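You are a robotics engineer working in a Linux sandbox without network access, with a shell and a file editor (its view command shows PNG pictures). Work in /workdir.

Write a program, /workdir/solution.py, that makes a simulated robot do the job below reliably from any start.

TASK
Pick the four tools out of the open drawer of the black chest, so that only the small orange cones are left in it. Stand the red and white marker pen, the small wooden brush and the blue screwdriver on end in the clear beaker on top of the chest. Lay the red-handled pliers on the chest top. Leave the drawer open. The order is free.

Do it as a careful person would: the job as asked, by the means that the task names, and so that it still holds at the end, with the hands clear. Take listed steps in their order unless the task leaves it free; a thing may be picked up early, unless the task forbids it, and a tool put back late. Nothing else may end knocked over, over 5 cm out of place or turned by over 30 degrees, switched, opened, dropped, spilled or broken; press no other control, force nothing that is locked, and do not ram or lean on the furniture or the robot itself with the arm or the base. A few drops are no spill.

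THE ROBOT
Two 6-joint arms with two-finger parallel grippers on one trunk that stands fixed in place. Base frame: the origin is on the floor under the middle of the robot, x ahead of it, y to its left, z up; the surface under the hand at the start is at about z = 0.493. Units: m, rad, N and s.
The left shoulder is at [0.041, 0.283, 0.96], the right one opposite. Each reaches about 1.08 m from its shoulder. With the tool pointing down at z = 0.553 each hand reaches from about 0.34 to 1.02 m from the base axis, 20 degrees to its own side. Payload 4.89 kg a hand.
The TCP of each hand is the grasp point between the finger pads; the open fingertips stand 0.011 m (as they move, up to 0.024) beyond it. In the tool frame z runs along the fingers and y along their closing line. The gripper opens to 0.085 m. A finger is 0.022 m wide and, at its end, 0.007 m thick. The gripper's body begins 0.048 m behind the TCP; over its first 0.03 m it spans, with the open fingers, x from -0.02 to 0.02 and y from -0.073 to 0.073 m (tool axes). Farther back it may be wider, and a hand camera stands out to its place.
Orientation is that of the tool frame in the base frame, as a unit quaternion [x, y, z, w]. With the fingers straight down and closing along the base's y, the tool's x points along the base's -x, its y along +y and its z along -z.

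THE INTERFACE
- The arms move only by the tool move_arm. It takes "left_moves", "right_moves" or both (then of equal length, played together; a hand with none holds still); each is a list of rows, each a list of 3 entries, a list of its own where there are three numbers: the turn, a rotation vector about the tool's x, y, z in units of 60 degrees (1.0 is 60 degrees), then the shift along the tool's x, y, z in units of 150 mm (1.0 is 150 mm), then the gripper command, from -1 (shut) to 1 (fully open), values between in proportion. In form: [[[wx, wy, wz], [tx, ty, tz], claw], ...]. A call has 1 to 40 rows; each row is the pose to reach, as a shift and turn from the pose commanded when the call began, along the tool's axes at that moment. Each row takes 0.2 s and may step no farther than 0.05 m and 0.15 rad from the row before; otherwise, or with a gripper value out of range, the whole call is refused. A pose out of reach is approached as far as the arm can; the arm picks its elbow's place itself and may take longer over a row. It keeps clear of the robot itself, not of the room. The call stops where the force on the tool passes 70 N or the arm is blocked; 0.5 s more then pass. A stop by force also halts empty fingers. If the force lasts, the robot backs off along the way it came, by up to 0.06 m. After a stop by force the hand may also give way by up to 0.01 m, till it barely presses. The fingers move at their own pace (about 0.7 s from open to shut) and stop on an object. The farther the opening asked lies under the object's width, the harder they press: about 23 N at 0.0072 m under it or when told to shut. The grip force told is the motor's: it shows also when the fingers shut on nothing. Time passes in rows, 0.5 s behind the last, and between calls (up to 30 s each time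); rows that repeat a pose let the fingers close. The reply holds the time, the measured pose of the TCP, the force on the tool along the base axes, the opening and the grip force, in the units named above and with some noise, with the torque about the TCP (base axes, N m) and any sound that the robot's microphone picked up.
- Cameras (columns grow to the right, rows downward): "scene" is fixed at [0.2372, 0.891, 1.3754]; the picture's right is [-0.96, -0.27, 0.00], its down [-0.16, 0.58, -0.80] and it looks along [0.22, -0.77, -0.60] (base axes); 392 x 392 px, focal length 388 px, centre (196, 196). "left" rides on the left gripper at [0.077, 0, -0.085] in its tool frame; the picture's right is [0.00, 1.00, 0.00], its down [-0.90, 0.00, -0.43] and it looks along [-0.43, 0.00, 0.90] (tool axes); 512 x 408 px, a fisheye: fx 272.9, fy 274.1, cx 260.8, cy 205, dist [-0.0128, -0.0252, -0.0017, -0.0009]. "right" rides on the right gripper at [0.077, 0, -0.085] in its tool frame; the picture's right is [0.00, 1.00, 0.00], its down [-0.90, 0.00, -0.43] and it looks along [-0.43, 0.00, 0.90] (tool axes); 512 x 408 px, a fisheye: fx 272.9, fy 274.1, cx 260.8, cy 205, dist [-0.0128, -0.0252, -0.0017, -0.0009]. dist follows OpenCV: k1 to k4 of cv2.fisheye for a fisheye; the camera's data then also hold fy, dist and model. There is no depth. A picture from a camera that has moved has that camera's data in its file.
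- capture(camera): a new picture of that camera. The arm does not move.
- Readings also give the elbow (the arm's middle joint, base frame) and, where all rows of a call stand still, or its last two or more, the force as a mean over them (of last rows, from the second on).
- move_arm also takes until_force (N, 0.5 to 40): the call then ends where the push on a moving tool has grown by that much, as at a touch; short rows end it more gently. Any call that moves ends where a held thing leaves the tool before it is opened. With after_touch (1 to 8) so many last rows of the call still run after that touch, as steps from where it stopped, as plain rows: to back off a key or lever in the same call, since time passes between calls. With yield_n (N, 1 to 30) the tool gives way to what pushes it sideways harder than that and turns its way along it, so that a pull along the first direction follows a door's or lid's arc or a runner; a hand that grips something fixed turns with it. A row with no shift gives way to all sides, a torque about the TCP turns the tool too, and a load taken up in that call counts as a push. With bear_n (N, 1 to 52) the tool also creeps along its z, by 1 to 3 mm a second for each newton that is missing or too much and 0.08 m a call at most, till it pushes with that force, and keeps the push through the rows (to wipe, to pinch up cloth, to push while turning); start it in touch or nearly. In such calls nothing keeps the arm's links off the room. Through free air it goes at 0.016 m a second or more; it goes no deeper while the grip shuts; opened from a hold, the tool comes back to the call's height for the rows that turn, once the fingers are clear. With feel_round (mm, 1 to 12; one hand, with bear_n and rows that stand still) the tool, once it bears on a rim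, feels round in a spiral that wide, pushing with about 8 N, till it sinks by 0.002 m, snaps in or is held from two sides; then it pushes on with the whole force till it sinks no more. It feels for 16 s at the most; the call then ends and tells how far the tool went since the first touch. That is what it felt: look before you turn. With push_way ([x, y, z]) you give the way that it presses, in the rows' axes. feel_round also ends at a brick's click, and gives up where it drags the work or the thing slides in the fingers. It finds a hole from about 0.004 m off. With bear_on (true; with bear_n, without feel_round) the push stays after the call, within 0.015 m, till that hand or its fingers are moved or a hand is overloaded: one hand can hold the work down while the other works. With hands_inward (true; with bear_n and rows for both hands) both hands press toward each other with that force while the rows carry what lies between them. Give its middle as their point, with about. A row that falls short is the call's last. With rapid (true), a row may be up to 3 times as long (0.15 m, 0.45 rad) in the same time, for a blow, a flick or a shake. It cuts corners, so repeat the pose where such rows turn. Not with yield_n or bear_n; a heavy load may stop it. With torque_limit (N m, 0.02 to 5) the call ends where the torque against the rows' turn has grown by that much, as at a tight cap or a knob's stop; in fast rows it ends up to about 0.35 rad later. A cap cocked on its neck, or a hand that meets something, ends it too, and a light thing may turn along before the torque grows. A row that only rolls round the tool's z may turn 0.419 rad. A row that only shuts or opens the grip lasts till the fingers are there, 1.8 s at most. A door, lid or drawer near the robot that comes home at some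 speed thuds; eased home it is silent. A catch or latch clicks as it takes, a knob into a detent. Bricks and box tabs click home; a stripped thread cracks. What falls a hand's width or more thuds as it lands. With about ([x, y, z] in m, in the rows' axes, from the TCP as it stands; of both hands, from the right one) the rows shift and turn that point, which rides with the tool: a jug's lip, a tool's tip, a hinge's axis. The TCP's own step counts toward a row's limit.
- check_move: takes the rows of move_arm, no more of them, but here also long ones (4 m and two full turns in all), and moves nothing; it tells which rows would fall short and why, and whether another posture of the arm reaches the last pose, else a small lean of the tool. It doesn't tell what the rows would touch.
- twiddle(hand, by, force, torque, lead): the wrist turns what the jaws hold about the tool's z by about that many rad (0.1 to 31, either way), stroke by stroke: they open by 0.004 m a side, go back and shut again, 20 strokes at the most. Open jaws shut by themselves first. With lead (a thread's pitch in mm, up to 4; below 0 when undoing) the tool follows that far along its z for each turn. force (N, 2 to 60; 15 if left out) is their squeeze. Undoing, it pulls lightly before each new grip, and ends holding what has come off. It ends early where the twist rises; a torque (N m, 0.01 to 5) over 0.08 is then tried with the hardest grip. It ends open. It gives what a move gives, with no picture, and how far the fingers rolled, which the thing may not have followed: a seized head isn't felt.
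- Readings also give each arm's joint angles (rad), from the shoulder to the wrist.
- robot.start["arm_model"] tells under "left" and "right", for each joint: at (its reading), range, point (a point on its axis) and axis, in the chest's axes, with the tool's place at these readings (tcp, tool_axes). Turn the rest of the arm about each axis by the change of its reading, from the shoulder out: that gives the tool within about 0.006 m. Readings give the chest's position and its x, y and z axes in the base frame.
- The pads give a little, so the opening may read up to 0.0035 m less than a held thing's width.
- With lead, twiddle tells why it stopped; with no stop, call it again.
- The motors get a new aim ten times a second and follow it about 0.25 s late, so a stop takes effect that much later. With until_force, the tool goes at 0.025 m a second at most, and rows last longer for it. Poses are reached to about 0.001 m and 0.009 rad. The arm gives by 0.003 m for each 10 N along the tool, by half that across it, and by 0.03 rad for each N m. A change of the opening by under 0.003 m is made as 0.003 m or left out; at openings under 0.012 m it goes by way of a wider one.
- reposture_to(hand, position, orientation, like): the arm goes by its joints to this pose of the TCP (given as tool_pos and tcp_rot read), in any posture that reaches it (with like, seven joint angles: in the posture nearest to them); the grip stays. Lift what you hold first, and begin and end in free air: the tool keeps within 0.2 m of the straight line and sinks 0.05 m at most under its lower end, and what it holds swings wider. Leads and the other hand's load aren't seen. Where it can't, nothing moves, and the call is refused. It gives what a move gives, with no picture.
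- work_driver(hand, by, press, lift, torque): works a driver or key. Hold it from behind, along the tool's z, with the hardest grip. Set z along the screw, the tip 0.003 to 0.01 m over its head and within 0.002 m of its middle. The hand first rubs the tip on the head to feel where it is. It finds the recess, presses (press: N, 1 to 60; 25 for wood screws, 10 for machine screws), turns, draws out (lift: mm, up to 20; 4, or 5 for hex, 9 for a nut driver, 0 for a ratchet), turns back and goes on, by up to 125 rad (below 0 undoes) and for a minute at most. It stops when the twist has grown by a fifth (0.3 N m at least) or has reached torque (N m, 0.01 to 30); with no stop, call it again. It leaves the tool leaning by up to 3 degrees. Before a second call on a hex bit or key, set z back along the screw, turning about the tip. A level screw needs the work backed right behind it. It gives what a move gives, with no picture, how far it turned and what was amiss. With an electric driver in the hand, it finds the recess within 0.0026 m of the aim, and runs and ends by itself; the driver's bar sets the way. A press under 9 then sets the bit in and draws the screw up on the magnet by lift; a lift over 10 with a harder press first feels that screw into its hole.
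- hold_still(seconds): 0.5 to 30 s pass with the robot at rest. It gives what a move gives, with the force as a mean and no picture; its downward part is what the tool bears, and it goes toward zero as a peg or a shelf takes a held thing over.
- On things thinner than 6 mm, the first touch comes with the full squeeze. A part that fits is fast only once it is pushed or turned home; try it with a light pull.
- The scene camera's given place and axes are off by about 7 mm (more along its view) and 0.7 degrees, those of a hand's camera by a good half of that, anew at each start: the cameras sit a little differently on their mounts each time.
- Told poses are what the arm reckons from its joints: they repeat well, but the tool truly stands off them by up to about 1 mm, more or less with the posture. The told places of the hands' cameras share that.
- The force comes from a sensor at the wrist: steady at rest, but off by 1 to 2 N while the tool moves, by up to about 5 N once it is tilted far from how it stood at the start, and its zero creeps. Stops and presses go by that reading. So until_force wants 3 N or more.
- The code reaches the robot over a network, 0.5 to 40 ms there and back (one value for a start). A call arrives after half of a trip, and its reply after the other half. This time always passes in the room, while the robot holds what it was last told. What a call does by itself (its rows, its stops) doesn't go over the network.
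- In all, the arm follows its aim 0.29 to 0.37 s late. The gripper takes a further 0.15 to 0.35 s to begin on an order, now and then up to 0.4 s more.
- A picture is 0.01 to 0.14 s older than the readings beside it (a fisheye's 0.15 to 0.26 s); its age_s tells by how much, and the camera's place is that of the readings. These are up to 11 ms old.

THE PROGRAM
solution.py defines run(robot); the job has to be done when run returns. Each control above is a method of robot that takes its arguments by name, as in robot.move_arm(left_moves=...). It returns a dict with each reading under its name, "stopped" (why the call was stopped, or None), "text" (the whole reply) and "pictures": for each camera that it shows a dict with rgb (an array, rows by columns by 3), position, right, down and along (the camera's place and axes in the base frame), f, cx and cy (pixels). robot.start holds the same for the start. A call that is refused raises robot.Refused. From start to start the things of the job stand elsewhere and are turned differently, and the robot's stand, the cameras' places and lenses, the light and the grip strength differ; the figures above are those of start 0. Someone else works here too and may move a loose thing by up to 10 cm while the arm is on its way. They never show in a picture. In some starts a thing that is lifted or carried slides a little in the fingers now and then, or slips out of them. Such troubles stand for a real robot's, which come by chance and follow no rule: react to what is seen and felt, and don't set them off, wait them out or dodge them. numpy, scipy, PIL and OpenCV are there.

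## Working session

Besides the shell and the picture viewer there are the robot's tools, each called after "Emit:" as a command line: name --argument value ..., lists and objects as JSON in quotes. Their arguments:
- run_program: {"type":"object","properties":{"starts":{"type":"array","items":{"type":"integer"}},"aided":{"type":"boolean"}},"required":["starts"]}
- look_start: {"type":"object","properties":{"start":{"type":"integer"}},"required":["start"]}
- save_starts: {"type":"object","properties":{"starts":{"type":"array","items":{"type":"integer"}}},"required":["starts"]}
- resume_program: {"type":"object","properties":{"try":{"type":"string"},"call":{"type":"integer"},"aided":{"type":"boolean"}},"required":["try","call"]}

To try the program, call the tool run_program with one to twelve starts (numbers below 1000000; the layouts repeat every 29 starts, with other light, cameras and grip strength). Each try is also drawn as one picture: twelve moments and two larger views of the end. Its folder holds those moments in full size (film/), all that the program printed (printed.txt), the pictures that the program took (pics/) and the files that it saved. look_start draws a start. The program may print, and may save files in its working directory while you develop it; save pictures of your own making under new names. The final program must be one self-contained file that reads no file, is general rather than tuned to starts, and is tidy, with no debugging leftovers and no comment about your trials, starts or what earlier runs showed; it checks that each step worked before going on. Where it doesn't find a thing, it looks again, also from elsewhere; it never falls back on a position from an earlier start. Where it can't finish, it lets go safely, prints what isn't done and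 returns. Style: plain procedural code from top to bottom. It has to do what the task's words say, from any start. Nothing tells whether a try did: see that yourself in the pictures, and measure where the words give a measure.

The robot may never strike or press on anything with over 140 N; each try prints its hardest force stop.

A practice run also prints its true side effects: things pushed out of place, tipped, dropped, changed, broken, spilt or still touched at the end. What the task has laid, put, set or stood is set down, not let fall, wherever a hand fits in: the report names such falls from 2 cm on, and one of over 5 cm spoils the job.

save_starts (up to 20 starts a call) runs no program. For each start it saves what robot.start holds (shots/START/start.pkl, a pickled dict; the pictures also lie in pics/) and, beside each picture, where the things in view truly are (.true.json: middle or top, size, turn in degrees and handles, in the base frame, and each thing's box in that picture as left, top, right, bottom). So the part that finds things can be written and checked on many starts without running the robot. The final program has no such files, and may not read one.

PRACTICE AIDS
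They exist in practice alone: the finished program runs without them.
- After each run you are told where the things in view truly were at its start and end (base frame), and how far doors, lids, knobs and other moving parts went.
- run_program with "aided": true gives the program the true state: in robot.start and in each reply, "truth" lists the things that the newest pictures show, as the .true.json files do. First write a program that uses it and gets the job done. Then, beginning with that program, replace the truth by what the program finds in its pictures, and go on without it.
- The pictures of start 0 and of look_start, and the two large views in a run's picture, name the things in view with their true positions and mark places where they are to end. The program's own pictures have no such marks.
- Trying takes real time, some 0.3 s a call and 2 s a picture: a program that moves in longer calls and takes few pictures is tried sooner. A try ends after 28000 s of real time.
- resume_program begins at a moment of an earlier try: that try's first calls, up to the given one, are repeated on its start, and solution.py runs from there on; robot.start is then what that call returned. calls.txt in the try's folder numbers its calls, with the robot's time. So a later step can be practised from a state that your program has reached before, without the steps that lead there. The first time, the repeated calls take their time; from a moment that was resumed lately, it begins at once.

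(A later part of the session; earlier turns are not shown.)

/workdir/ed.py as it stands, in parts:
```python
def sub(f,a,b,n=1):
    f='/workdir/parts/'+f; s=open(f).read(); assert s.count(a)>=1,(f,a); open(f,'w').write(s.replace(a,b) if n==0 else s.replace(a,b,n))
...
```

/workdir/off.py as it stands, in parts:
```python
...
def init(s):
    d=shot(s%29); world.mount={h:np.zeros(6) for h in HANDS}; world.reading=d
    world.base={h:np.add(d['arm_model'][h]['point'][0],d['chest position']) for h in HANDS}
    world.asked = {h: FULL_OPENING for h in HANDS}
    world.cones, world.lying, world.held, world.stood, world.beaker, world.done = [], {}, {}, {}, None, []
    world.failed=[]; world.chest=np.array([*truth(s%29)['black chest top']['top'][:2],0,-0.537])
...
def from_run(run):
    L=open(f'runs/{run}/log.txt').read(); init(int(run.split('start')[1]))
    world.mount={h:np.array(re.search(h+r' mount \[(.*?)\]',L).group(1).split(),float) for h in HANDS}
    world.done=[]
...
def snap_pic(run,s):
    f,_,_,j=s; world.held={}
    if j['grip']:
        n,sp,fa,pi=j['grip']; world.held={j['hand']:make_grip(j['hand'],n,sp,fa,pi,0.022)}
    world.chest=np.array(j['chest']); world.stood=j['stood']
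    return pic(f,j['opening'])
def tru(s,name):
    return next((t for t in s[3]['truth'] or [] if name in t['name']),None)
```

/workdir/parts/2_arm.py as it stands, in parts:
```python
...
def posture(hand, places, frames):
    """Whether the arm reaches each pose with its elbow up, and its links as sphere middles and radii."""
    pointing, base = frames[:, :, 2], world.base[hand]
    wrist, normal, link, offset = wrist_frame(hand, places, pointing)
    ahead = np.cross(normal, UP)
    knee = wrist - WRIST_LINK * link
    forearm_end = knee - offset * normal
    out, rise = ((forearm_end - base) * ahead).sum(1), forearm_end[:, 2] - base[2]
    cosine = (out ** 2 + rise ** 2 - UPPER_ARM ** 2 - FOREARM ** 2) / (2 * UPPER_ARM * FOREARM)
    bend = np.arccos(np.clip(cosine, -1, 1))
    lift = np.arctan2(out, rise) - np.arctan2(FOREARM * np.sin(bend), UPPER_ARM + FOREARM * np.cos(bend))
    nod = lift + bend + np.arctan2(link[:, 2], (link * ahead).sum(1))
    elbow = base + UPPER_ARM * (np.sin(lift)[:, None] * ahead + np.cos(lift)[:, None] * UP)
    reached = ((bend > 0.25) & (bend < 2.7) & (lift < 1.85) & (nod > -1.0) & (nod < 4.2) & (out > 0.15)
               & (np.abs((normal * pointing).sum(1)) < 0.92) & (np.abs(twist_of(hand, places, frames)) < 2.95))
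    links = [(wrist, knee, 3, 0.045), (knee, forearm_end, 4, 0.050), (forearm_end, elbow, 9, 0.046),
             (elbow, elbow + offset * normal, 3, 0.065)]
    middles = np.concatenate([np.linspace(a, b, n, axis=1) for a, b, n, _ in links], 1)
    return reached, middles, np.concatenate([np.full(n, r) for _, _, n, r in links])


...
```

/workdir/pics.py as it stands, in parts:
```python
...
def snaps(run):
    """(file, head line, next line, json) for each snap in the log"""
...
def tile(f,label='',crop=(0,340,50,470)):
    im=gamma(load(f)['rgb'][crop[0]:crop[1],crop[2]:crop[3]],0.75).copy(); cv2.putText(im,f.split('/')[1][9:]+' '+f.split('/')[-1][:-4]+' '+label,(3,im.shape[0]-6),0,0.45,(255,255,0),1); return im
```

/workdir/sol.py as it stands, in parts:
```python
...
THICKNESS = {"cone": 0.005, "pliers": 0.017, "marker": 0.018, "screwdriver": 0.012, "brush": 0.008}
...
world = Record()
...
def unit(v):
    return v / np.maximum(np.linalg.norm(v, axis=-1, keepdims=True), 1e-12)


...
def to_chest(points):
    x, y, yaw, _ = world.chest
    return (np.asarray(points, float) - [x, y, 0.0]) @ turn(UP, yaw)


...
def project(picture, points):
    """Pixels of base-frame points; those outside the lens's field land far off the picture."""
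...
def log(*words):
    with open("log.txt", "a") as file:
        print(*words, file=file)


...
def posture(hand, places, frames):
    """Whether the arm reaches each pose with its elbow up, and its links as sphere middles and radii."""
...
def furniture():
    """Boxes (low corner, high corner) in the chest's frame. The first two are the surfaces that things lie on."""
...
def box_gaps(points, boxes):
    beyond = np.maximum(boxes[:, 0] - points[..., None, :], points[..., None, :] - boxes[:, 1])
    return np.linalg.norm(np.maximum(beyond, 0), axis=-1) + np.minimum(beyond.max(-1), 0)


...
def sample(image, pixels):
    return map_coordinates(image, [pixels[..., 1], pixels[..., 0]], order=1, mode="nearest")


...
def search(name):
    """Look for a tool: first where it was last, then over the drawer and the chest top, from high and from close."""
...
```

```bash
cd /workdir && cat parts/4_look.py; cat ed.py lg.sh off.py st1.py; ls; ls -d */ | head -30
```

```text
# ---------------------------------------------------------------- looking around

def look(hand, target, yaws, pitches, distances):
    """A picture of the target from the first of these viewpoints that the hand can take, or None.

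    A hand that holds a tool looks past it on one side."""
    opening, load = bulk_of(hand)
    sides = (0.0,) if load is None else (0.22, -0.22)
    options = list(itertools.product(pitches, yaws, distances, sides))
    frames = np.array([orient(yaw, np.radians(pitch)) for pitch, yaw, _, _ in options])
    places = np.array([target - frame @ (CAMERA_PLACE + distance * unit([-0.11, side, 0.99]))
                       for frame, (_, _, distance, side) in zip(frames, options)])
    free = np.flatnonzero(clearance(hand, places, frames, FULL_OPENING if load is None else opening, load=load) > 0.02)
    if len(free) == 0:
        return None
    bring(hand, places[free[0]], frames[free[0]], FULL_OPENING if load is None else None)
    return snap(hand)


def nearest_hand(target):
    return min(HANDS, key=lambda hand: abs(target[1] - world.base[hand][1]) - 0.3 * (hand == world.active))


def look_at(target, distance, hand=None):
    """A picture of a place in the drawer or on the chest top, from as steep a viewpoint as there is."""
    pitches = (0, -10, 10, -20, 20) if target[2] < OPENING_TOP else (-10, -25, -35, -45, -55)
    return look(hand or nearest_hand(target), target, np.pi + np.array([0.0, -0.4, 0.4]), pitches,
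                (distance, distance + 0.06, distance + 0.12))


def trust(thing):
    return thing.score + 0.5 * thing.seen + 0.5 * thing.steepness


def follow_cones(view):
    """Forget cones that a view shows to be gone; where they have all shifted, so has the drawer."""
    fits = [refit(view, cone) for cone in world.cones]
    plain = [(cone, fit) for cone, fit in zip(world.cones, fits) if fit.seen > 0.99 and fit.steepness > 0.85]
    shifts = [(fit.place - cone.place) @ heading(world.chest[2]) for cone, fit in plain if fit.score > 0.7]
    if len(shifts) > 3 and abs(np.median(shifts)) > 0.004:
        log('    drawer moved', np.round(shifts, 4))
        world.chest[3] += np.median(shifts)
        for thing in world.cones + [thing for thing in world.lying.values() if thing.surface == FLOOR]:
            thing.place += np.median(shifts) * heading(world.chest[2])
    gone = [id(cone) for cone, fit in plain if fit.score < 0.55 or np.linalg.norm(fit.place - cone.place) > 0.008]
    if gone: log('    cones gone', [(cone.place.round(3), round(fit.score, 2)) for cone, fit in plain if id(cone) in gone])
    world.cones = [cone for cone in world.cones if id(cone) not in gone]


def note(picture, surface=FLOOR, expected=None):
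    """Bring the lists of cones and lying tools up to date from a picture of a surface."""
    view = contrast_view(picture, surface)
    if surface == FLOOR and world.calibrated:
        follow_cones(view)
    things = spot(view, expected)
    log('    see', *[f'{t.name}:{t.score:.2f}/{t.seen:.2f}/{t.steepness:.2f}/{t.spread:.2f}@{t.place[:2].round(4)},{np.degrees(t.yaw) % 360:.0f}' for t in things if t.name != 'cone'], sum(t.name == 'cone' for t in things), len(world.cones))
    for thing in things:
        known = world.lying.get(thing.name)
        if thing.name == "cone":
            is_new = all(np.linalg.norm(thing.place - cone.place) > 0.025 for cone in world.cones)
            if is_new and thing.seen > 0.99 and surface == FLOOR:
                world.cones.append(thing)
        elif known is None or trust(thing) > trust(known) - 0.15 * (displacement(thing, known) > 0.02):
            world.lying[thing.name] = thing


def drawer_overviews():
    return [from_chest([np.mean(drawer_span()), y, FLOOR]) for y in (-0.3, 0.1)]


def calibrate(hand, overview):
    """Find the cones, and from several views of them the mounting error of the hand's camera.

    Returns the first picture, which shows the hand's part of the drawer."""
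    pictures = []
    for target in [overview] + [from_chest([np.mean(drawer_span()), y, FLOOR]) for y in (-0.2, -0.4, 0.0, 0.3)]:
        pictures += filter(None, [look(hand, target, [np.pi], [5, -5, -15], [0.42, 0.36])])
        if pictures and len(world.cones) < 4:
            note(pictures[-1])
        if pictures and len(world.cones) >= 4:
            break
    else:
        raise Trouble("the cones are not to be seen")
    middle = np.mean([cone.place for cone in world.cones], 0)
    side = 1 if hand == "right" else -1
    views = [([np.pi / 2], [5 * side, -10, -20], [0.22, 0.26]), ([-0.2 * side, -0.5 * side], [5], [0.3]),
             ([-np.pi / 2], [25, 15], [0.22, 0.26]), ([np.pi], [0], [0.2, 0.24]),
             ([2.4], [10, 0], [0.2, 0.26]), ([-2.4], [10, 0], [0.2, 0.26]), ([np.pi], [15], [0.3])]
    for count, view in enumerate(views):
        pictures += filter(None, [look(hand, middle, *view)])
        fit = fit_mount(pictures, world.cones) if count >= 3 else None
        if fit and fit.error < 0.6:
            log(hand, 'mount', fit.mount.round(4), fit.error, fit.count, len(world.cones))
            world.mount[hand] = fit.mount
            for cone, place in zip(world.cones, fit.places):
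                cone.place[:2] = place
            return pictures[0]
    raise Trouble(f"the {hand} camera could not be calibrated")


def sight_beaker(picture, reach, least=0.25):
    """Whether a picture from close by shows the beaker within reach of where it was; notes its place."""
    place, score, next_best = spot_beaker(picture, world.beaker, reach)
    log('  rim', place.round(4), round(score, 2), round(next_best, 2))
    if score < max(least, 1.25 * next_best):
        return False
    world.beaker = place
    return True


def find_beaker(hand):
    """Look over the chest top for the beaker, and make sure of it from close by."""
    stops = [from_chest([-0.02, y, BEAKER_RIM - 0.04]) for y in (-0.4, -0.25, -0.52, -0.1, 0.1)]
    if world.beaker is not None:
        stops.insert(0, world.beaker - 0.04 * UP)
    for stop in stops:
        overview = look(hand, stop, [np.pi], [-25, -35, -45], [0.4])
        if overview is None:
            continue
        place, score, next_best = spot_beaker(overview, stop, 0.24)
        log('beaker', place.round(4), round(score, 2), round(next_best, 2))
        if score > 0.22:
            world.beaker = place
            close = look_at(place - 0.02 * UP, 0.32 if hand in world.held else 0.24, hand)
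            if close and sight_beaker(close, 0.04):
                return
    raise Trouble("the beaker is not to be seen")


def seen_standing(picture, name, least):
    """Whether a picture from the side shows a rod standing in the beaker; notes where it leans if that is unknown."""
    score, side = spot_standing(picture, name)
    log('  standing', name, round(score, 2), [(n[:3], n in world.stood, round(spot_standing(picture, n)[0], 2)) for n in TINTS if n != name])
    if score > least:
        world.stood.setdefault(name, side)
    return score > least


def find_standing(name):
    """Whether a rod is seen to stand in the beaker, from one side or another."""
    for bearing in (0.0, 0.5, -0.5):
        picture = look(nearest_hand(world.beaker), world.beaker - 0.02 * UP, [np.pi + bearing], (-55, -45), (0.25, 0.3))
        if picture and sight_beaker(picture, 0.12, 0.2) and seen_standing(picture, name, 0.3):
            return True
    return False


def lose(name, place):
    world.lying.pop(name, None)
    world.last_seen[name] = place


def search(name):
    """Look for a tool: first where it was last, then over the drawer and the chest top, from high and from close."""
    lane, last = np.mean(drawer_span()), world.last_seen.get(name)
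    high = drawer_overviews() + [from_chest([-0.05, y, TOP]) for y in (-0.4, -0.05, 0.3)]
    close = [from_chest([lane + x, y, FLOOR]) for y in (-0.45, -0.2, 0.05, 0.3, 0.48) for x in (-0.08, 0.08)]
    close += [from_chest([x, y, TOP]) for y in (-0.52, -0.32, -0.1) for x in (-0.1, 0.1)]
    views = [(target, 0.4) for target in high] + [(target, 0.25) for target in close]
    if last is not None:
        surface = TOP if last[2] > TOP and to_chest(last)[0] > extent(TOP)[0, 0] else FLOOR
        below = from_chest([*np.clip(to_chest(last)[:2], *(extent(surface) + [[0.05], [-0.05]])), surface])
        views.sort(key=lambda view: np.linalg.norm(view[0] - below) - 2 * view[1])
        views.insert(0, (below, 0.27))
    for count, (target, distance) in enumerate(views):
        picture = look_at(target, distance)
        if picture:
            note(picture, FLOOR if target[2] < OPENING_TOP else TOP)
        if name in world.lying:
            return
        if count == 2 and name in TINTS and last is not None and last[2] > TOP and find_standing(name):
            world.done.add(name)
            return
    world.tries[name] += 14
    raise Trouble(f"the {name} is not to be seen")
def sub(f,a,b,n=1):
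    f='/workdir/parts/'+f; s=open(f).read(); assert s.count(a)>=1,(f,a); open(f,'w').write(s.replace(a,b) if n==0 else s.replace(a,b,n))
def between(f,a,b,new):
    f='/workdir/parts/'+f; s=open(f).read(); i=s.index(a); j=s.index(b,i) if b else len(s); open(f,'w').write(s[:i]+new+s[j:])
#!/bin/bash
# compact log: drop plain moves
grep -v -E '^    (left|right) [0-9]+ .* None$' runs/$1*/log.txt | grep -v -E 'stopped in row [0-9]+ \(? ?$' | grep -v -E '^    (lifted|over)' | grep -v -E '^    snap (left|right) [0-9.]+ *$' | sed -e 's/; the commanded pose is now the measured one//' -e 's/screwdriver/scr/g' -e 's/\(\.[0-9]\{4\}\)[0-9]*/\1/g' | cut -c1-${2:-170}
import subprocess; subprocess.run('cat parts/[0-8]*.py > sol.py',shell=True,cwd='/workdir')
from lib import shot,truth,load,save,montage,gamma
import numpy as np,time,glob,cv2,sys
import sol
from sol import *
def init(s):
    d=shot(s%29); world.mount={h:np.zeros(6) for h in HANDS}; world.reading=d
    world.base={h:np.add(d['arm_model'][h]['point'][0],d['chest position']) for h in HANDS}
    world.asked = {h: FULL_OPENING for h in HANDS}
    world.cones, world.lying, world.held, world.stood, world.beaker, world.done = [], {}, {}, {}, None, []
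    world.failed=[]; world.chest=np.array([*truth(s%29)['black chest top']['top'][:2],0,-0.537])
def pic(f,opening=0.085):
    return as_picture('left' if 'left' in f.split('/')[-1] else 'right',load(f),opening)
NAMES={'pliers':'pliers','marker':'marker pen','brush':'dusting brush','screwdriver':'precision screwdriver'}
def err(s,t):
    if t.name=='cone': return ''
    T=truth(s%29)[NAMES[t.name]]; yaw=np.radians(180 if t.name=='screwdriver' else T['yaw']); d=t.place-T['centre']
    return f"({d@heading(yaw)*1000:.1f},{d@heading(yaw+np.pi/2)*1000:.1f},{(np.degrees(t.yaw-yaw)+180)%360-180:.1f})"
def true_world(s):
    init(s); T=truth(s%29)
    world.cones=[Record(name='cone',place=from_chest([x,y,FLOOR+0.0025]),yaw=0.,spread=0.) for x in (-0.446,-0.376) for y in (-0.32,-0.26,-0.2)]
    for n,full in NAMES.items():
        yaw=np.radians(180 if n=='screwdriver' else T[full]['yaw']); c=np.array(T[full]['centre'])
        if n=='pliers': c=c+0.008*heading(yaw+np.pi/2)
        c[2]=FLOOR+THICKNESS[n]/2
        world.lying[n]=Record(name=n,place=c,yaw=yaw,surface=FLOOR,spread=0.)
    world.beaker=np.array([*T['lab beaker']['centre'][:2],BEAKER_RIM])
    world.reading=dict(world.reading)
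    for h in HANDS: world.reading[h+'_tool_pos']=[0.46,world.base[h][1]*1.15,1.16]
def gs(g): return f'{g.hand[0]}{np.degrees(g.pitch):.0f}'
import re
def from_run(run):
    L=open(f'runs/{run}/log.txt').read(); init(int(run.split('start')[1]))
    world.mount={h:np.array(re.search(h+r' mount \[(.*?)\]',L).group(1).split(),float) for h in HANDS}
    world.done=[]
def ts(t): return f'{t.name[:4]}:{t.score:.2f}/{t.seen:.2f}/{t.spread:.2f}@{t.place[:2].round(4)},{np.degrees(t.yaw)%360:.0f}'
from pics import snaps,tile
def snap_pic(run,s):
    f,_,_,j=s; world.held={}
    if j['grip']:
        n,sp,fa,pi=j['grip']; world.held={j['hand']:make_grip(j['hand'],n,sp,fa,pi,0.022)}
    world.chest=np.array(j['chest']); world.stood=j['stood']
    return pic(f,j['opening'])
def tru(s,name):
    return next((t for t in s[3]['truth'] or [] if name in t['name']),None)
from pics import *
import glob
for d in sorted(glob.glob('runs/'+sys.argv[1]+'*')):
    run=d[5:]; S=snaps(run); L=open(d+'/log.txt').read().split('\n'); out=[]; last=None
    H=[l for l in L if l.startswith('    snap')]
    for s,h in zip(S,H):
        m=re.search(r'along (\S+) y (\S+) across (\S+)',h)
        if m and max(abs(int(m[1])),abs(int(m[3])))>5:
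            o=f"{s[3]['grip'][0][:3]}{s[3]['grip'][3]}({m[1]},{m[2]},{m[3]})"
            if o!=last: out.append(o); last=o
    st=[]; seen={}
    for s in S:
        T={t['name']:t for t in s[3]['truth'] or []}; b=T.get('lab beaker')
        for n in s[3]['stood']:
            t=next((t for k,t in T.items() if n in k and 'swivel' not in k),None)
            if t and b:
                o=np.array(t['centre'])-b['centre']; r=np.hypot(*o[:2])*1000; a=(np.degrees(np.arctan2(o[1],o[0])-float(s[3]['stood'][n]))+180)%360-180
                if n not in seen or abs(seen[n]-r)>6: st.append(f'{n[:3]} r{r:.0f} a{a:.0f}'); seen[n]=r
    print(run[9:],' '.join(out),'|',', '.join(st))
__pycache__
b1.py
b2.py
b3.py
b4.py
beak.pkl
beak2.pkl
build.sh
draw.py
dump.py
ed.py
lg.sh
lib.py
m1.py
m2.py
m3.py
m4.py
markers.pkl
mounts.pkl
off.py
parts
parts_bak1
parts_bak2
pics
pics.py
runs
s1.py
shots
show.py
sol.py
solution.py
st1.py
start0
t1.py
t10.py
t11.py
t12.py
t13.py
t2.py
t3.py
t4.py
t5.py
t6.py
t7.py
t8.py
t9.py
tl.py
v
v1.py
v2.py
v3.py
v4.py
v5.py
v6.py
__pycache__/
parts/
parts_bak1/
parts_bak2/
pics/
runs/
shots/
start0/
v/
```

```bash
cd /workdir && cp -r parts parts_bak3 && ls runs | tail -14 && cat pics.py && python3 st1.py 012 && ./lg.sh 012_start74 150 | tail -75
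```

```text
011_start41
011_start44
012_start59
012_start61
012_start62
012_start65
012_start68
012_start72
012_start74
012_start75
012_start76
012_start77
012_start78
012_start83
import sys,glob,cv2,re,json,os
from lib import *
def snaps(run):
    """(file, head line, next line, json) for each snap in the log"""
    d=glob.glob(f'runs/{run}')[0]; fs=[f for f in sorted(glob.glob(d+'/pics/*.png'),key=lambda f:int(f.split('/')[-1].split('_')[0])) if '/000_' not in f]
    L=open(d+'/log.txt').read().split('\n'); idx=[i for i,l in enumerate(L) if l.startswith('    snap')]
    J=[json.loads(l) for l in open(d+'/snaps.jsonl')] if os.path.exists(d+'/snaps.jsonl') else [None]*len(fs)
    out=[]
    for f,i,j in zip(fs,idx,J):
        head=next((l for l in L[i::-1] if l and not l.startswith(' ')),'')
        out.append((f,head,L[i+1],j))
    return out
def tile(f,label='',crop=(0,340,50,470)):
    im=gamma(load(f)['rgb'][crop[0]:crop[1],crop[2]:crop[3]],0.75).copy(); cv2.putText(im,f.split('/')[1][9:]+' '+f.split('/')[-1][:-4]+' '+label,(3,im.shape[0]-6),0,0.45,(255,255,0),1); return im
59 scr45(-8,-0,-3) scr45(-9,-0,-3) bru35(3,-1,-6) bru35(5,0,-6) bru35(5,-1,-6) bru45(8,-0,-4) bru45(13,0,-4) bru45(13,1,-4) bru45(13,0,-4) | mar r22 a2, scr r8 a-108
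61  | mar r16 a79, scr r22 a7
62  | mar r19 a-0, scr r22 a5, bru r22 a7
65 scr45(-6,-0,-0) bru45(3,-0,-8) bru45(2,-0,-9) bru45(5,-0,-8) bru45(10,-0,-7) | mar r16 a95, scr r24 a21, bru r19 a-14
68 scr45(-6,1,0) | mar r21 a0, scr r23 a3, bru r22 a6
72 scr45(-6,1,0) | mar r17 a1, scr r22 a-9, bru r23 a-14
74 mar35(2,1,-12) mar35(2,1,-13) mar35(5,2,-13) scr45(-9,1,-2) bru35(4,0,-6) bru35(5,1,-6) | mar r21 a-0, scr r8 a-112, bru r13 a-170
75 scr45(-6,0,-0) | mar r23 a-8, scr r22 a-0, bru r24 a-7
76  | mar r20 a-5, scr r21 a-1, bru r23 a11
77 bru35(-11,-1,-0) bru35(-12,-1,-0) | mar r21 a5, bru r24 a-0
78 mar25(0,1,-6) mar25(1,0,-6) | mar r16 a70, scr r24 a-12
83  | mar r19 a-7, scr r24 a4, bru r19 a-15
    snap right 0.0141 inhand along 4 y 0 across -1 tilt 78
  rim [ 0.9294 -0.055   0.914 ] 0.41 0.13
  plan [ 23. 173. 150.] 0.0106
    snap right 0.0141 inhand along 4 y -0 across -1 tilt 92
  rim [ 0.9224 -0.053   0.914 ] 0.42 0.24
  stand 0.0274
    snap right 0.0141 inhand along 4 y -0 across -1 tilt 79
  rim [ 0.9264 -0.052   0.914 ] 0.44 0.13
  plan [ 23. 173. 150.] 0.0106
    snap right 0.0141 inhand along 4 y 0 across -1 tilt 92
  rim [ 0.9204 -0.051   0.914 ] 0.4 0.23
  stand 0.0515
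TROUBLE the brush does not go into the beaker
    right 33 {} t 1360 [ 0.7462 -0.15    0.6474] [-0.2  0.4 -1.1] 0.0 stopped in row 31 (right hand): the held thing left the tool
TROUBLE the right hand stopped on its way: stopped in row 31 (right hand): the held thing left the tool
    see brush:0.95/1.00/0.99/0.00@[ 0.7398 -0.0827],270 6 6
pick brush right 35.0 0.054 -1.0 0.036
    see brush:0.97/1.00/0.94/0.00@[ 0.7395 -0.0826],270 6 6
  early 1.1700e-05
    snap right 0.0141 inhand along 1 y 0 across 0 tilt 77
  rim [ 0.9234 -0.05    0.914 ] 0.39 0.13
  plan [ 23. 173. 150.] 0.0106
    snap right 0.0141 inhand along 0 y -0 across 0 tilt 90
  rim [ 0.9173 -0.048   0.914 ] 0.38 0.2
  stand 0.0282
    snap right 0.0141 inhand along 1 y -0 across -0 tilt 77
  rim [ 0.9193 -0.048   0.914 ] 0.41 0.14
  plan [ 23. 173. 150.] 0.0107
    snap right 0.0141 inhand along 1 y 1 across 0 tilt 91
  rim [ 0.9153 -0.047   0.914 ] 0.37 0.18
  stand 0.0285
    snap right 0.0141 inhand along 1 y -0 across -2 tilt 79
  rim [ 0.9183 -0.046   0.914 ] 0.39 0.13
  plan [ 24. 174. 150.] 0.0107
    snap right 0.0141 inhand along 4 y -1 across -2 tilt 92
  rim [ 0.9123 -0.044   0.914 ] 0.39 0.19
  stand 0.0512
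TROUBLE the brush does not go into the beaker
  lay -0.0005
    see brush:0.94/1.00/0.93/0.00@[ 0.7505 -0.0917],89 2 6
pick brush right 35.0 0.054 -1.0 0.036
    see brush:0.94/1.00/0.94/0.00@[ 0.7507 -0.092 ],89 2 6
  early 0.0001
    snap right 0.0141 inhand along -0 y 0 across -5 tilt 82
  rim [ 0.9153 -0.042   0.914 ] 0.42 0.13
  plan [ 24. 174. 150.] 0.0107
    snap right 0.0141 inhand along 0 y 1 across -4 tilt 95
  rim [ 0.9103 -0.043   0.914 ] 0.41 0.22
  stand 0.0293
    snap right 0.0141 inhand along 1 y 0 across -5 tilt 84
  rim [ 0.9123 -0.041   0.914 ] 0.44 0.12
  plan [ 24. 174. 150.] 0.0107
    snap right 0.0141 inhand along 3 y 0 across -5 tilt 95
  rim [ 0.9083 -0.0401  0.914 ] 0.44 0.22
  stand 0.0505
    snap right 0.0141 inhand along 4 y 0 across -6 tilt 83
  rim [ 0.9103 -0.039   0.914 ] 0.41 0.12
  plan [ 24. 174. 150.] 0.0107
    snap right 0.0141 inhand along 5 y 1 across -6 tilt 96
  rim [ 0.9083 -0.0381  0.914 ] 0.46 0.22
  stand 0.0307
TROUBLE the brush does not go into the beaker
  lay -0.0005
    see brush:0.98/1.00/0.93/0.00@[ 0.7951 -0.0916],135 0 6
pick brush right 35.0 0.054 -1.0 0.036
    see brush:0.97/1.00/0.94/0.00@[ 0.7952 -0.0916],135 0 6
  early 1.1700e-05
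    snap right 0.0141 inhand along 1 y 1 across -0 tilt 77
  rim [ 0.9073 -0.0351  0.914 ] 0.43 0.15
  plan [ 24. 174. 150.] 0.0107
    snap right 0.0141 inhand along 2 y 0 across 1 tilt 90
  rim [ 0.9023 -0.0331  0.914 ] 0.43 0.21
  stand 0.0049
  rim [ 0.9013 -0.0371  0.914 ] 0.27 0.08
  standing brush 0.3 [('mar', True, np.float64(0.26)), ('scr', True, np.float64(0.35))]
```

```bash
cd /workdir && cat > a1.py <<'EOF'
from off import *
import json
for d in sorted(glob.glob('runs/01[12]*')):
    run=d[5:]; L=open(d+'/log.txt').read().split('\n')
    if not os.path.exists(d+'/snaps.jsonl') if (os:=__import__('os')) else 0: continue
    J=[json.loads(l) for l in open(d+'/snaps.jsonl')]; k=-1; init(int(run.split('start')[1])); last=None
    for l in L:
        if l.startswith('    snap'): k+=1
        if 'blocked' in l and l.startswith('    '):
            j=J[k]; world.chest=np.array(j['chest']); p=np.array(re.search(r'\[(.*?)\]',l.split(' t ')[1]).group(1).split(),float); f=np.array(j['frame'])
            ok,links,rad=posture(j['hand'],p[None],f[None]); g=box_gaps(to_chest(links[0]),furniture()); i,b=np.unravel_index((g-rad[:,None]).argmin(),g.shape)
            s=(run[9:],j['hand'],p.round(3).tolist(),'link',int(i),'box',int(b),round(g[i,b],4),to_chest(links[0][i]).round(3).tolist(),l[l.index('stopped'):][:90])
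            if s!=last: print(*s)
            last=s
EOF
python3 a1.py | head -30; cat t5.py t6.py
```

```text
40 left [0.753, 0.242, 0.522] link 3 box 2 0.0625 [-0.502, -0.063, 0.685] stopped in row 14 (left hand): the arm was blocked; the commanded pose is now the measured
65 left [0.72, 0.23, 0.536] link 6 box 2 0.0791 [-0.487, 0.12, 0.695] stopped in row 14 (left hand): the arm was blocked (forearm on something outside); the com
74 left [0.796, -0.138, 0.52] link 3 box 2 0.0589 [-0.48, -0.397, 0.653] stopped in row 7 (left hand): the arm was blocked (forearm on something outside); the comm
77 right [0.786, -0.256, 0.548] link 6 box 5 0.0822 [-0.407, -0.584, 0.684] stopped in row 28 (right hand): the arm was blocked (forearm on something outside); the co
77 right [0.776, -0.28, 0.552] link 6 box 5 0.0844 [-0.422, -0.606, 0.686] stopped in row 27 (right hand): the arm was blocked (forearm on something outside); the co
77 right [0.783, -0.28, 0.553] link 6 box 5 0.0855 [-0.414, -0.605, 0.688] stopped in row 27 (right hand): the arm was blocked (forearm on something outside); the co
77 right [0.788, -0.285, 0.552] link 6 box 5 0.0839 [-0.411, -0.609, 0.686] stopped in row 27 (right hand): the arm was blocked (forearm on something outside); the co
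77 right [0.789, -0.277, 0.552] link 6 box 5 0.0849 [-0.407, -0.602, 0.687] stopped in row 8 (right hand): the arm was blocked (forearm on something outside); the com
77 right [0.791, -0.278, 0.552] link 6 box 5 0.0844 [-0.406, -0.604, 0.686] stopped in row 8 (right hand): the arm was blocked (forearm on something outside); the com
77 right [0.788, -0.26, 0.536] link 6 box 5 0.0708 [-0.405, -0.586, 0.672] stopped in row 29 (right hand): the arm was blocked (forearm on something outside); the co
77 right [0.778, -0.28, 0.554] link 6 box 5 0.0874 [-0.419, -0.606, 0.689] stopped in row 27 (right hand): the arm was blocked (forearm on something outside); the co
77 right [0.785, -0.281, 0.551] link 6 box 5 0.0828 [-0.413, -0.605, 0.685] stopped in row 28 (right hand): the arm was blocked (forearm on something outside); the co
77 right [0.788, -0.284, 0.553] link 6 box 5 0.0848 [-0.411, -0.608, 0.687] stopped in row 27 (right hand): the arm was blocked (forearm on something outside); the co
77 right [0.791, -0.278, 0.541] link 6 box 5 0.0745 [-0.405, -0.602, 0.676] stopped in row 7 (right hand): the arm was blocked (forearm on something outside); the com
77 right [0.792, -0.278, 0.552] link 6 box 5 0.0842 [-0.406, -0.604, 0.686] stopped in row 10 (right hand): the arm was blocked (forearm on something outside); the co
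from off import *
for s in [int(a) for a in sys.argv[1:]] or range(29):
    true_world(s); out=[]; t0=time.time()
    for n in TOOLS:
        th=world.lying[n]
        cg=usable(carrying_grips(th),th)
        if n=='pliers':
            g=next((g for g in cg if plan_lay(g,th,TOP)),None)
            out.append(f'pl:{gs(g)}' if g else f'pl:{"NOLAY" if cg else "DRAG"}')
        else:
            sg=final_grips(n)
            d=usable(sg,th); p=plan_stand((d or sg)[0])
            if d: o='dir'
            elif cg:
                k=next((k for k,g in enumerate(cg) if plan_lay(g,th,FLOOR,sg)),None); o=f'via{k}' if k is not None else 'NOLAY'
            else: o='DRAG'
            out.append(f'{n[:2]}:{o} {gs((d or sg)[0])}/{len(sg)}({np.degrees(p.bearing):.0f},{np.degrees(p.side-p.bearing):.0f},{p.near*1000:.0f},{p.room*1000:.0f})')
            world.stood[n]=p.side
        del world.lying[n]
    print(s,*out,round(time.time()-t0))
from off import *
from draw import draw
import copy
ims=[]
for s in [int(a) for a in sys.argv[1:]] or [5,6,7,8,9,11,14,15,16,17,19,20,23,24,25,27]:
    true_world(s); out=[]; arrows=[]
    for n in TOOLS:
        for k in range(4):
            th=world.lying[n]
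            if usable(carrying_grips(th),th): break
            t0=time.time(); p=plan_push(th)
            if p is None: out.append(f'{n}:NONE'); break
            z=p.frame[:,2]
            out.append(f'{n[:2]}:{p.hand[0]} tilt{np.degrees(np.arccos(-z[2])):.0f} n{len(p.places)} after{p.after*1000:.0f} gap{p.gap*1000:.0f} {time.time()-t0:.0f}s')
            arrows.append((p.places[0]+0.022*z,p.places[-1]+0.022*z))
            a=draw(arrows[-1:],label=str(s)); th.place,th.yaw=p.place,p.yaw
            ims.append((0.7*a+0.3*draw()).astype(np.uint8))
        del world.lying[n]
    print(s,*out)
save('m',montage(ims,3))
```

```bash
cd /workdir && cat > a2.py <<'EOF'
from off import *
ims=[]
want={'012_start74':('marker','brush'),'012_start59':('screwdriver','brush'),'012_start77':('brush',),'012_start62':('marker','screwdriver','brush')}
for run,names in want.items():
    S=snaps(run)
    for n in names:
        c=[s for s in S if s[3]['grip'] and s[3]['grip'][0]==n and s[3]['place'][2]>1.0]
        if c: ims.append(tile(c[0][0],n,(0,408,160,360)))
cv2.imwrite('v/a2.png',cv2.cvtColor(np.hstack(ims),cv2.COLOR_RGB2BGR))
EOF
python3 a2.py
```

```text
(no output)
```

View /workdir/v/a2.png

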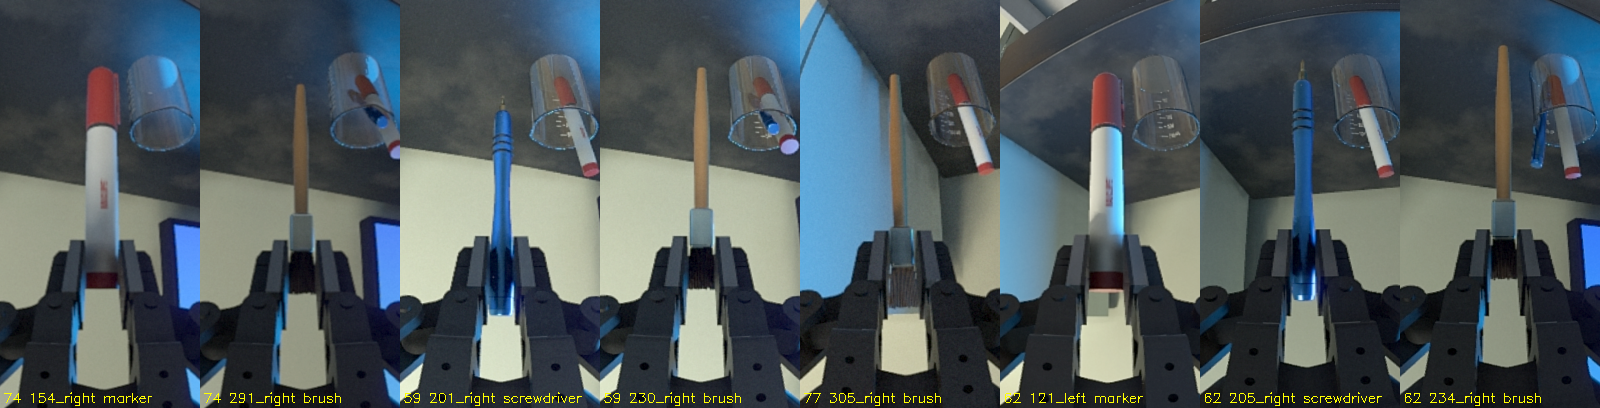

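```bash
cd /workdir && python3 - <<'EOF'
from ed import *
sub('2_arm.py',"links = [(wrist, knee, 3, 0.045), (knee, forearm_end, 4, 0.050), (forearm_end, elbow, 9, 0.046),","links = [(wrist, knee, 3, 0.050), (knee, forearm_end, 4, 0.068), (forearm_end, elbow, 9, 0.056),")
EOF
(timeout 570 python3 t5.py > t5.out 2>&1 &) ; sleep 3; timeout 560 python3 t6.py > t6.out 2>&1; cat t6.out; cut -c1-170 t5.out
```

```text
5 pl:r tilt32 n8 after23 gap2 4s
6 pl:r tilt39 n5 after6 gap2 7s pl:l tilt39 n8 after29 gap5 4s br:l tilt39 n8 after-1000 gap6 4s br:r tilt23 n15 after28 gap5 2s
7 pl:r tilt39 n15 after36 gap4 4s
8 ma:r tilt39 n8 after-1000 gap3 6s ma:r tilt39 n8 after-1000 gap7 4s ma:r tilt23 n8 after-1000 gap8 4s ma:r tilt23 n15 after38 gap7 3s
9 ma:l tilt23 n15 after38 gap7 4s
11 br:l tilt32 n8 after25 gap4 3s
14 pl:r tilt23 n8 after25 gap8 3s
15 br:r tilt32 n11 after36 gap5 2s
16 pl:r tilt39 n5 after0 gap2 6s pl:l tilt39 n5 after19 gap2 7s pl:l tilt39 n8 after30 gap4 3s
17 pl:r tilt32 n8 after26 gap6 4s
19 pl:r tilt32 n8 after33 gap6 4s
20 pl:r tilt32 n15 after39 gap3 3s
23 pl:r tilt23 n8 after24 gap8 3s ma:l tilt11 n15 after38 gap8 4s
24 pl:r tilt32 n15 after28 gap3 2s
25 br:l tilt23 n15 after38 gap4 2s
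27 ma:r tilt23 n15 after37 gap6 4s
```

```bash
cd /workdir && sleep 120; cut -c1-170 t5.out; cat s1.py; cat lib.py
```

```text
from off import *
import pickle
TINTS={"marker":(20,66,(0.8,0.03)),"screwdriver":(-66,20,(-0.45,-0.55)),"brush":(-45,22,(0.42,0.45))}
def spot_standing(picture, name):
    first,last,tint=TINTS[name]; tint=np.array(tint)
    image = np.log(cv2.GaussianBlur(picture.rgb.astype(np.float32), (0, 0), 0.8) + WL)
    chroma = image[..., :2] - image[..., 1:]
    along = chroma @ unit(tint); aside = chroma @ unit(tint[::-1]*[1,-1])
    likeness = np.float32(np.clip((along - AS*np.abs(aside))/np.linalg.norm(tint), 0, 1.3))
    u=np.linspace(first,last,12)
    grid = np.arange(-0.028, 0.029, 0.004)
    feet = np.array([(x, y, BEAKER_BOTTOM) for x in grid for y in grid if np.hypot(x, y) < 0.029])
    sides = np.radians(np.arange(0, 360, 5))
    feet, sides, signs = [np.array(values) for values in zip(*itertools.product(feet, sides, (1, -1)))]
    way = unit((BEAKER_BORE - THICKNESS[name] / 2) * heading(sides) + BEAKER_RIM * UP - feet)[:, None]
    points = (world.beaker * [1, 1, 0] + feet)[:, None] + way * (68 + signs[:, None] * u)[..., None] / 1000
    across = unit(np.cross(way, points - picture.position)) * (THICKNESS[name] / 2 + 0.004)
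    pixels = project(picture, [points, points + across, points - across]).astype(np.float32)
    middle, left, right = [cv2.remap(likeness, at, None, cv2.INTER_LINEAR) for at in pixels]
    scores=np.minimum((middle-np.maximum(left,right))*in_view(picture, pixels[0]),0.5).mean(1)
    return scores.max(), sides[scores.argmax()]
AS=float(sys.argv[2])
WL=float(sys.argv[1])
rows=[]
for run in ('010_start56','010_start52','010_start31','010_start37','011_start38','011_start40','011_start41','011_start44'):
    from_run(run); S=snaps(run)
    for s in S:
        b=tru(s,'beaker')
        if b is None or s[3]['grip']: continue
        inside=[nm for nm in ('marker','brush','screwdriver') for t in [tru(s,nm)] if t and t['centre'][2]>0.86 and np.hypot(*(np.array(t['centre'])-b['centre'])[:2])<0.04]
        p=snap_pic(run,s); c=np.array(b['centre'])+0.02*UP; px=project(p,c); d=np.linalg.norm(p.position-c)
        if d>0.34 or d<0.19 or not (100<px[0]<410 and 50<px[1]<300): continue
        world.beaker=np.array([*b['centre'][:2],BEAKER_RIM])
        t0=time.time()
        rows.append((run[-2:],s[0].split('/')[-1][:-4],d,np.degrees(np.arcsin((p.position-c)[2]/d)),[(nm in inside,spot_standing(p,nm)[0]) for nm in ('marker','brush','screwdriver')]))
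print(time.time()-t0)
for i,nm in enumerate(('marker','brush','screwdriver')):
    print(nm,'pos',' '.join(f'{r[4][i][1]:.2f}({r[0]}_{r[1][:3]},{r[3]:.0f})' for r in sorted(rows,key=lambda r:r[4][i][1]) if r[4][i][0]))
    print(nm,'neg',' '.join(f'{r[4][i][1]:.2f}({r[0]}_{r[1][:3]},{r[3]:.0f})' for r in [r for r in sorted(rows,key=lambda r:-r[4][i][1]) if not r[4][i][0]][:6]))
import numpy as np, cv2, json, pickle
from scipy.spatial.transform import Rotation as Rot
def project(cam, P):
    d = np.asarray(P, float) - cam["position"]
    x, y, z = d @ np.asarray(cam["right"]), d @ np.asarray(cam["down"]), d @ np.asarray(cam["along"])
    if "dist" in cam:
        r = np.maximum(np.hypot(x, y), 1e-9); t = np.arctan2(r, z); k = cam["dist"]; t2=t*t
        s = t * (1 + t2*(k[0] + t2*(k[1] + t2*(k[2] + t2*k[3])))) / r
        s = np.where(t<1.35,s,1e3/r)
    else:
        s = 1 / np.maximum(z, 1e-6)
    return np.stack([cam["cx"] + cam["f"] * x * s, cam["cy"] + cam.get("fy", cam["f"]) * y * s], -1)
def ray(cam, uv):
    uv=np.asarray(uv,float)
    x=(uv[...,0]-cam['cx'])/cam['f']; y=(uv[...,1]-cam['cy'])/cam.get('fy',cam['f'])
    if 'dist' in cam:
        td=np.maximum(np.hypot(x,y),1e-9); t=td.copy(); k=cam['dist']
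        for _ in range(12):
            t2=t*t; t=td/(1 + t2*(k[0] + t2*(k[1] + t2*(k[2] + t2*k[3]))))
        x,y,z=x/td*np.sin(t),y/td*np.sin(t),np.cos(t)
    else: z=np.ones_like(x)
    d=x[...,None]*np.asarray(cam['right'])+y[...,None]*np.asarray(cam['down'])+z[...,None]*np.asarray(cam['along'])
    return d/np.linalg.norm(d,axis=-1,keepdims=True)
def onz(cam,uv,z):
    d=ray(cam,uv); p=np.asarray(cam['position'])
    return p+d*((z-p[2])/d[...,2])[...,None]
def tri(obs):
    A=np.zeros((3,3));b=np.zeros(3)
    for cam,uv in obs:
        d=ray(cam,uv); M=np.eye(3)-np.outer(d,d); A+=M; b+=M@cam['position']
    p=np.linalg.solve(A,b)
    return p.round(4),[float(np.linalg.norm(project(c,p)-uv).round(1)) for c,uv in obs]
def load(path):
    c=json.load(open(path.replace('.png','.json'))); c={k:(np.array(v) if isinstance(v,list) else v) for k,v in c.items()}
    c['rgb']=cv2.imread(path)[...,::-1].copy(); return c
def shot(s): return pickle.load(open(f'/workdir/shots/{s}/start.pkl','rb'))
def truth(s):
    T={}
    for c in ['scene','left','right']:
        for t in json.load(open(f'/workdir/shots/{s}/pics/000_{c}.true.json'))['things']: T[t['name']]=t
    return T
def save(name,im): cv2.imwrite(f'/workdir/v/{name}.png',np.ascontiguousarray(im[...,::-1] if im.ndim==3 else im))
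def montage(ims,n):
    h=max(i.shape[0] for i in ims); w=max(i.shape[1] for i in ims)
    ims=[np.pad(i if i.ndim==3 else np.dstack([i]*3),((0,h-i.shape[0]),(0,w-i.shape[1]),(0,0))) for i in ims]
    while len(ims)%n: ims.append(np.zeros_like(ims[0]))
    return np.vstack([np.hstack(ims[i:i+n]) for i in range(0,len(ims),n)])
def gamma(im,g=0.6): return (255*(im/255.)**g).astype(np.uint8)
def drawbox(im,cam,lo,hi,col,k=1):
    import itertools
    for ax in range(3):
        o=[a for a in range(3) if a!=ax]
        for s in itertools.product([0,1],repeat=2):
            P=np.zeros((40,3)); P[:,ax]=np.linspace(lo[ax],hi[ax],40)
            for a,b in zip(o,s): P[:,a]=(lo,hi)[b][a]
            uv=(project(cam,P)+0.5)*k-0.5
            for a,b in zip(uv[:-1],uv[1:]):
                if np.abs(a).max()<3000 and np.abs(b).max()<3000: cv2.line(im,tuple((a*16).astype(int)),tuple((b*16).astype(int)),col,1,cv2.LINE_AA,4)
```

```bash
cd /workdir && cut -c1-170 t5.out; cat > r1.py <<'EOF'
from off import *
TINTS2 = {"marker": ((0.95, 0.05), [(-69,-61),(17,68)]), "screwdriver": ((-0.7, -0.7),[(-69,53)]), "brush": ((0.38, 0.45),[(-65,24)])}
def tint_contrast(picture, name, points, ways):
    (red, yellow), _ = TINTS2[name]
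    image = np.log(cv2.GaussianBlur(picture.rgb.astype(np.float32), (0, 0), 0.8) + 10)
    tints = image[..., :2] - image[..., 1:]
    likeness = (tints @ [red, yellow] - 1.5 * np.abs(tints @ [yellow, -red])) / (red ** 2 + yellow ** 2)
    across = unit(np.cross(ways, points - picture.position))
    points = points + np.cross(ways,across)*THICKNESS[name]/2*SURF
    across = across * (THICKNESS[name] / 2 + 0.004)
    pixels = project(picture, [points, points + across, points - across])
    middle, left, right = sample(np.clip(likeness, 0, 1.3), pixels)
    return np.clip(middle - np.maximum(left, right), 0,CAP)
SURF=1; CAP=0.5
def reseat(picture, grip, place, frame):
    contact=grip.middle+grip.facing*grip.spot*grip.along
    slides,swings=[a.ravel() for a in np.meshgrid(np.arange(-0.02,0.0201,0.001),np.radians(np.arange(-8,25,1)))]
    u=np.arange(-85,86,1.0)
    tinted=np.any([(u>=a)&(u<=b) for a,b in TINTS2[grip.name][1]],0)
    ways=np.stack([np.cos(grip.pitch+swings),0*swings,np.sin(grip.pitch+swings)],1)[:,None]
    pts=contact+ways*(grip.facing*(u/1000-grip.spot)+slides[:,None])[...,None]
    c=tint_contrast(picture,grip.name,place+pts@frame.T,ways@frame.T)
    # profile along the picture's centre line, weighted per pixel
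    px=project(picture,place+pts@frame.T)[...,1]; w=np.abs(np.gradient(px,axis=1))
    sc=((c-CAP/2)*tinted*w).sum(1)
    sc-= PR*(np.abs(slides)*1000+np.abs(np.degrees(swings)))
    i=sc.argmax(); return slides[i],swings[i],c[i][tinted].mean(),c[i][~tinted].mean()
PR=0.02
if __name__=='__main__':
  R={}
  for d in sorted(glob.glob('runs/01[12]*')):
    run=d[5:]; from_run(run); S=snaps(run); n=0
    for s in S:
        j=s[3]
        if not j['grip'] or j['grip'][0]=='pliers' or j['place'][2]<1.0 or j['opening']<0.003: continue
        t=tru(s,{'marker':'marker','brush':'brush','screwdriver':'precision screwdriver'}[j['grip'][0]])
        if t is None: continue
        p=snap_pic(run,s); g=world.held[j['hand']]; place,frame=np.array(j['place']),np.array(j['frame'])
        if g.pitch<0.4 or abs(g.spot)<0.045: continue
        dd=(np.array(t['centre'])-place)@frame-g.middle; al=dd@g.along; ac=dd@np.cross([0,1,0],g.along)
        e,ph,a,b=reseat(p,g,place,frame)
        R.setdefault(g.name,[]).append((run[9:],s[0].split('/')[-1][:3],al*1000,np.degrees(np.arctan2(-ac,abs(g.spot)+al)),e*1000,np.degrees(ph),a,b,np.degrees(g.pitch)))
  for n,rows in R.items():
    A=np.array([r[2:] for r in rows]); de,dp=A[:,2]-A[:,0],A[:,3]-A[:,1]
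    print(n,len(rows),'de',de.mean().round(1),de.std().round(1),'dphi',dp.mean().round(1),dp.std().round(1),'in',A[:,4].min().round(2),'out',A[:,5].max().round(2))
    for r,x,y in zip(rows,de,dp):
        if abs(x-np.median(de))>3 or abs(y-np.median(dp))>3: print('   ',r[:2],np.round(r[2:],2))
EOF
python3 r1.py | head -70
```

```text
marker 30 de 2.3 2.0 dphi 2.1 1.3 in 0.39 out 0.04
    ('65', '140') [3.80e-01 4.45e+00 1.20e+01 1.00e+01 4.20e-01 1.00e-02 4.50e+01]
    ('75', '111') [-5.2e-01 -3.6e-01  5.0e+00  4.0e+00  4.2e-01  2.0e-02  2.5e+01]
screwdriver 25 de 4.6 2.5 dphi 5.5 5.3 in 0.38 out 0.11
    ('38', '185') [-6.97  1.72  0.   22.    0.42  0.08 25.  ]
    ('40', '149') [-7.32  5.96 -5.   22.    0.42  0.11 45.  ]
    ('61', '206') [-5.    0.37  0.    9.    0.45  0.07 35.  ]
    ('61', '211') [-4.37e+00  1.20e-01 -1.00e+00  1.90e+01  4.50e-01  1.00e-02  3.50e+01]
    ('65', '191') [-6.13e+00  1.00e-01 -1.20e+01 -5.00e+00  4.30e-01  1.00e-02  4.50e+01]
    ('83', '248') [-5.02e+00 -6.50e-01  1.00e+00  7.00e+00  4.60e-01  2.00e-02  3.50e+01]
brush 74 de 4.1 7.0 dphi 8.1 8.8 in 0.0 out 0.09
    ('40', '193') [ 0.89  1.96  0.   -8.    0.41  0.   25.  ]
    ('59', '234') [ 0.87  4.35  4.   24.    0.28  0.   35.  ]
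    ('59', '245') [ 4.51  5.33  9.   24.    0.23  0.   35.  ]
    ('59', '255') [ 4.9   5.75  9.   24.    0.19  0.   35.  ]
    ('59', '287') [-0.13  1.03  3.   24.    0.23  0.   35.  ]
    ('59', '298') [-0.3   1.74  3.   24.    0.22  0.   35.  ]
    ('59', '308') [ 1.87  1.9   5.   24.    0.21  0.   35.  ]
    ('59', '339') [ 4.38  4.16 11.   24.    0.28  0.   45.  ]
    ('59', '350') [13.11  3.2  20.   24.    0.22  0.   45.  ]
    ('59', '360') [13.32  3.48 20.   24.    0.21  0.   45.  ]
    ('62', '238') [ 1.15  3.38 15.   12.    0.43  0.04 25.  ]
    ('65', '237') [ 3.27  3.83  9.   24.    0.09  0.   45.  ]
    ('65', '247') [ 2.1   8.74  7.   24.    0.25  0.   45.  ]
    ('65', '258') [ 9.82  6.55 20.   24.    0.    0.   45.  ]
    ('72', '243') [-0.81 -0.57 10.    7.    0.47  0.09 45.  ]
    ('74', '295') [ 0.12 -0.37  2.   11.    0.49  0.   45.  ]
    ('74', '306') [2.70e-01 1.92e+00 1.00e+00 8.00e+00 4.90e-01 1.00e-02 4.50e+01]
    ('74', '314') [4.90e-01 1.46e+00 3.00e+00 1.10e+01 4.90e-01 1.00e-02 4.50e+01]
    ('74', '345') [-0.14 -0.37  1.    8.    0.49  0.   45.  ]
    ('74', '356') [3.41e+00 3.64e+00 1.00e+01 2.40e+01 4.20e-01 1.00e-02 4.50e+01]
    ('74', '366') [ 3.74  4.55 11.   24.    0.36  0.   45.  ]
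    ('74', '452') [2.72e+00 9.20e-01 2.00e+01 2.20e+01 1.80e-01 3.00e-02 3.50e+01]
    ('74', '463') [ 4.18  1.15 20.   20.    0.36  0.05 35.  ]
    ('74', '473') [ 3.94  1.07 18.   19.    0.35  0.04 35.  ]
    ('74', '502') [ 4.8e-01 -4.1e-01  2.0e+01  1.7e+01  4.1e-01  3.0e-02  3.5e+01]
    ('74', '513') [ 8.3e-01 -1.0e-02  1.8e+01  1.6e+01  4.1e-01  3.0e-02  3.5e+01]
    ('74', '523') [3.95e+00 2.42e+00 2.00e+01 1.80e+01 3.90e-01 3.00e-02 3.50e+01]
    ('74', '553') [5.00e-01 4.38e+00 2.00e+01 2.10e+01 3.10e-01 2.00e-02 3.50e+01]
    ('74', '563') [3.48e+00 5.41e+00 2.00e+01 2.30e+01 2.40e-01 2.00e-02 3.50e+01]
    ('74', '574') [4.7e+00 5.8e+00 2.0e+01 2.4e+01 2.4e-01 2.0e-02 3.5e+01]
    ('74', '603') [ 1.8e+00 -7.5e-01  2.0e+01  1.9e+01  4.3e-01  3.0e-02  3.5e+01]
    ('75', '220') [-5.70e-01 -1.03e+00  1.10e+01  5.00e+00  4.90e-01  1.00e-02  4.50e+01]
    ('77', '305') [-1.136e+01  2.200e-01 -7.000e+00  2.400e+01  8.000e-02  1.000e-02
  3.500e+01]
    ('77', '309') [-1.185e+01  5.300e-01  2.000e+01  2.400e+01  1.000e-02  2.000e-02
  3.500e+01]
```

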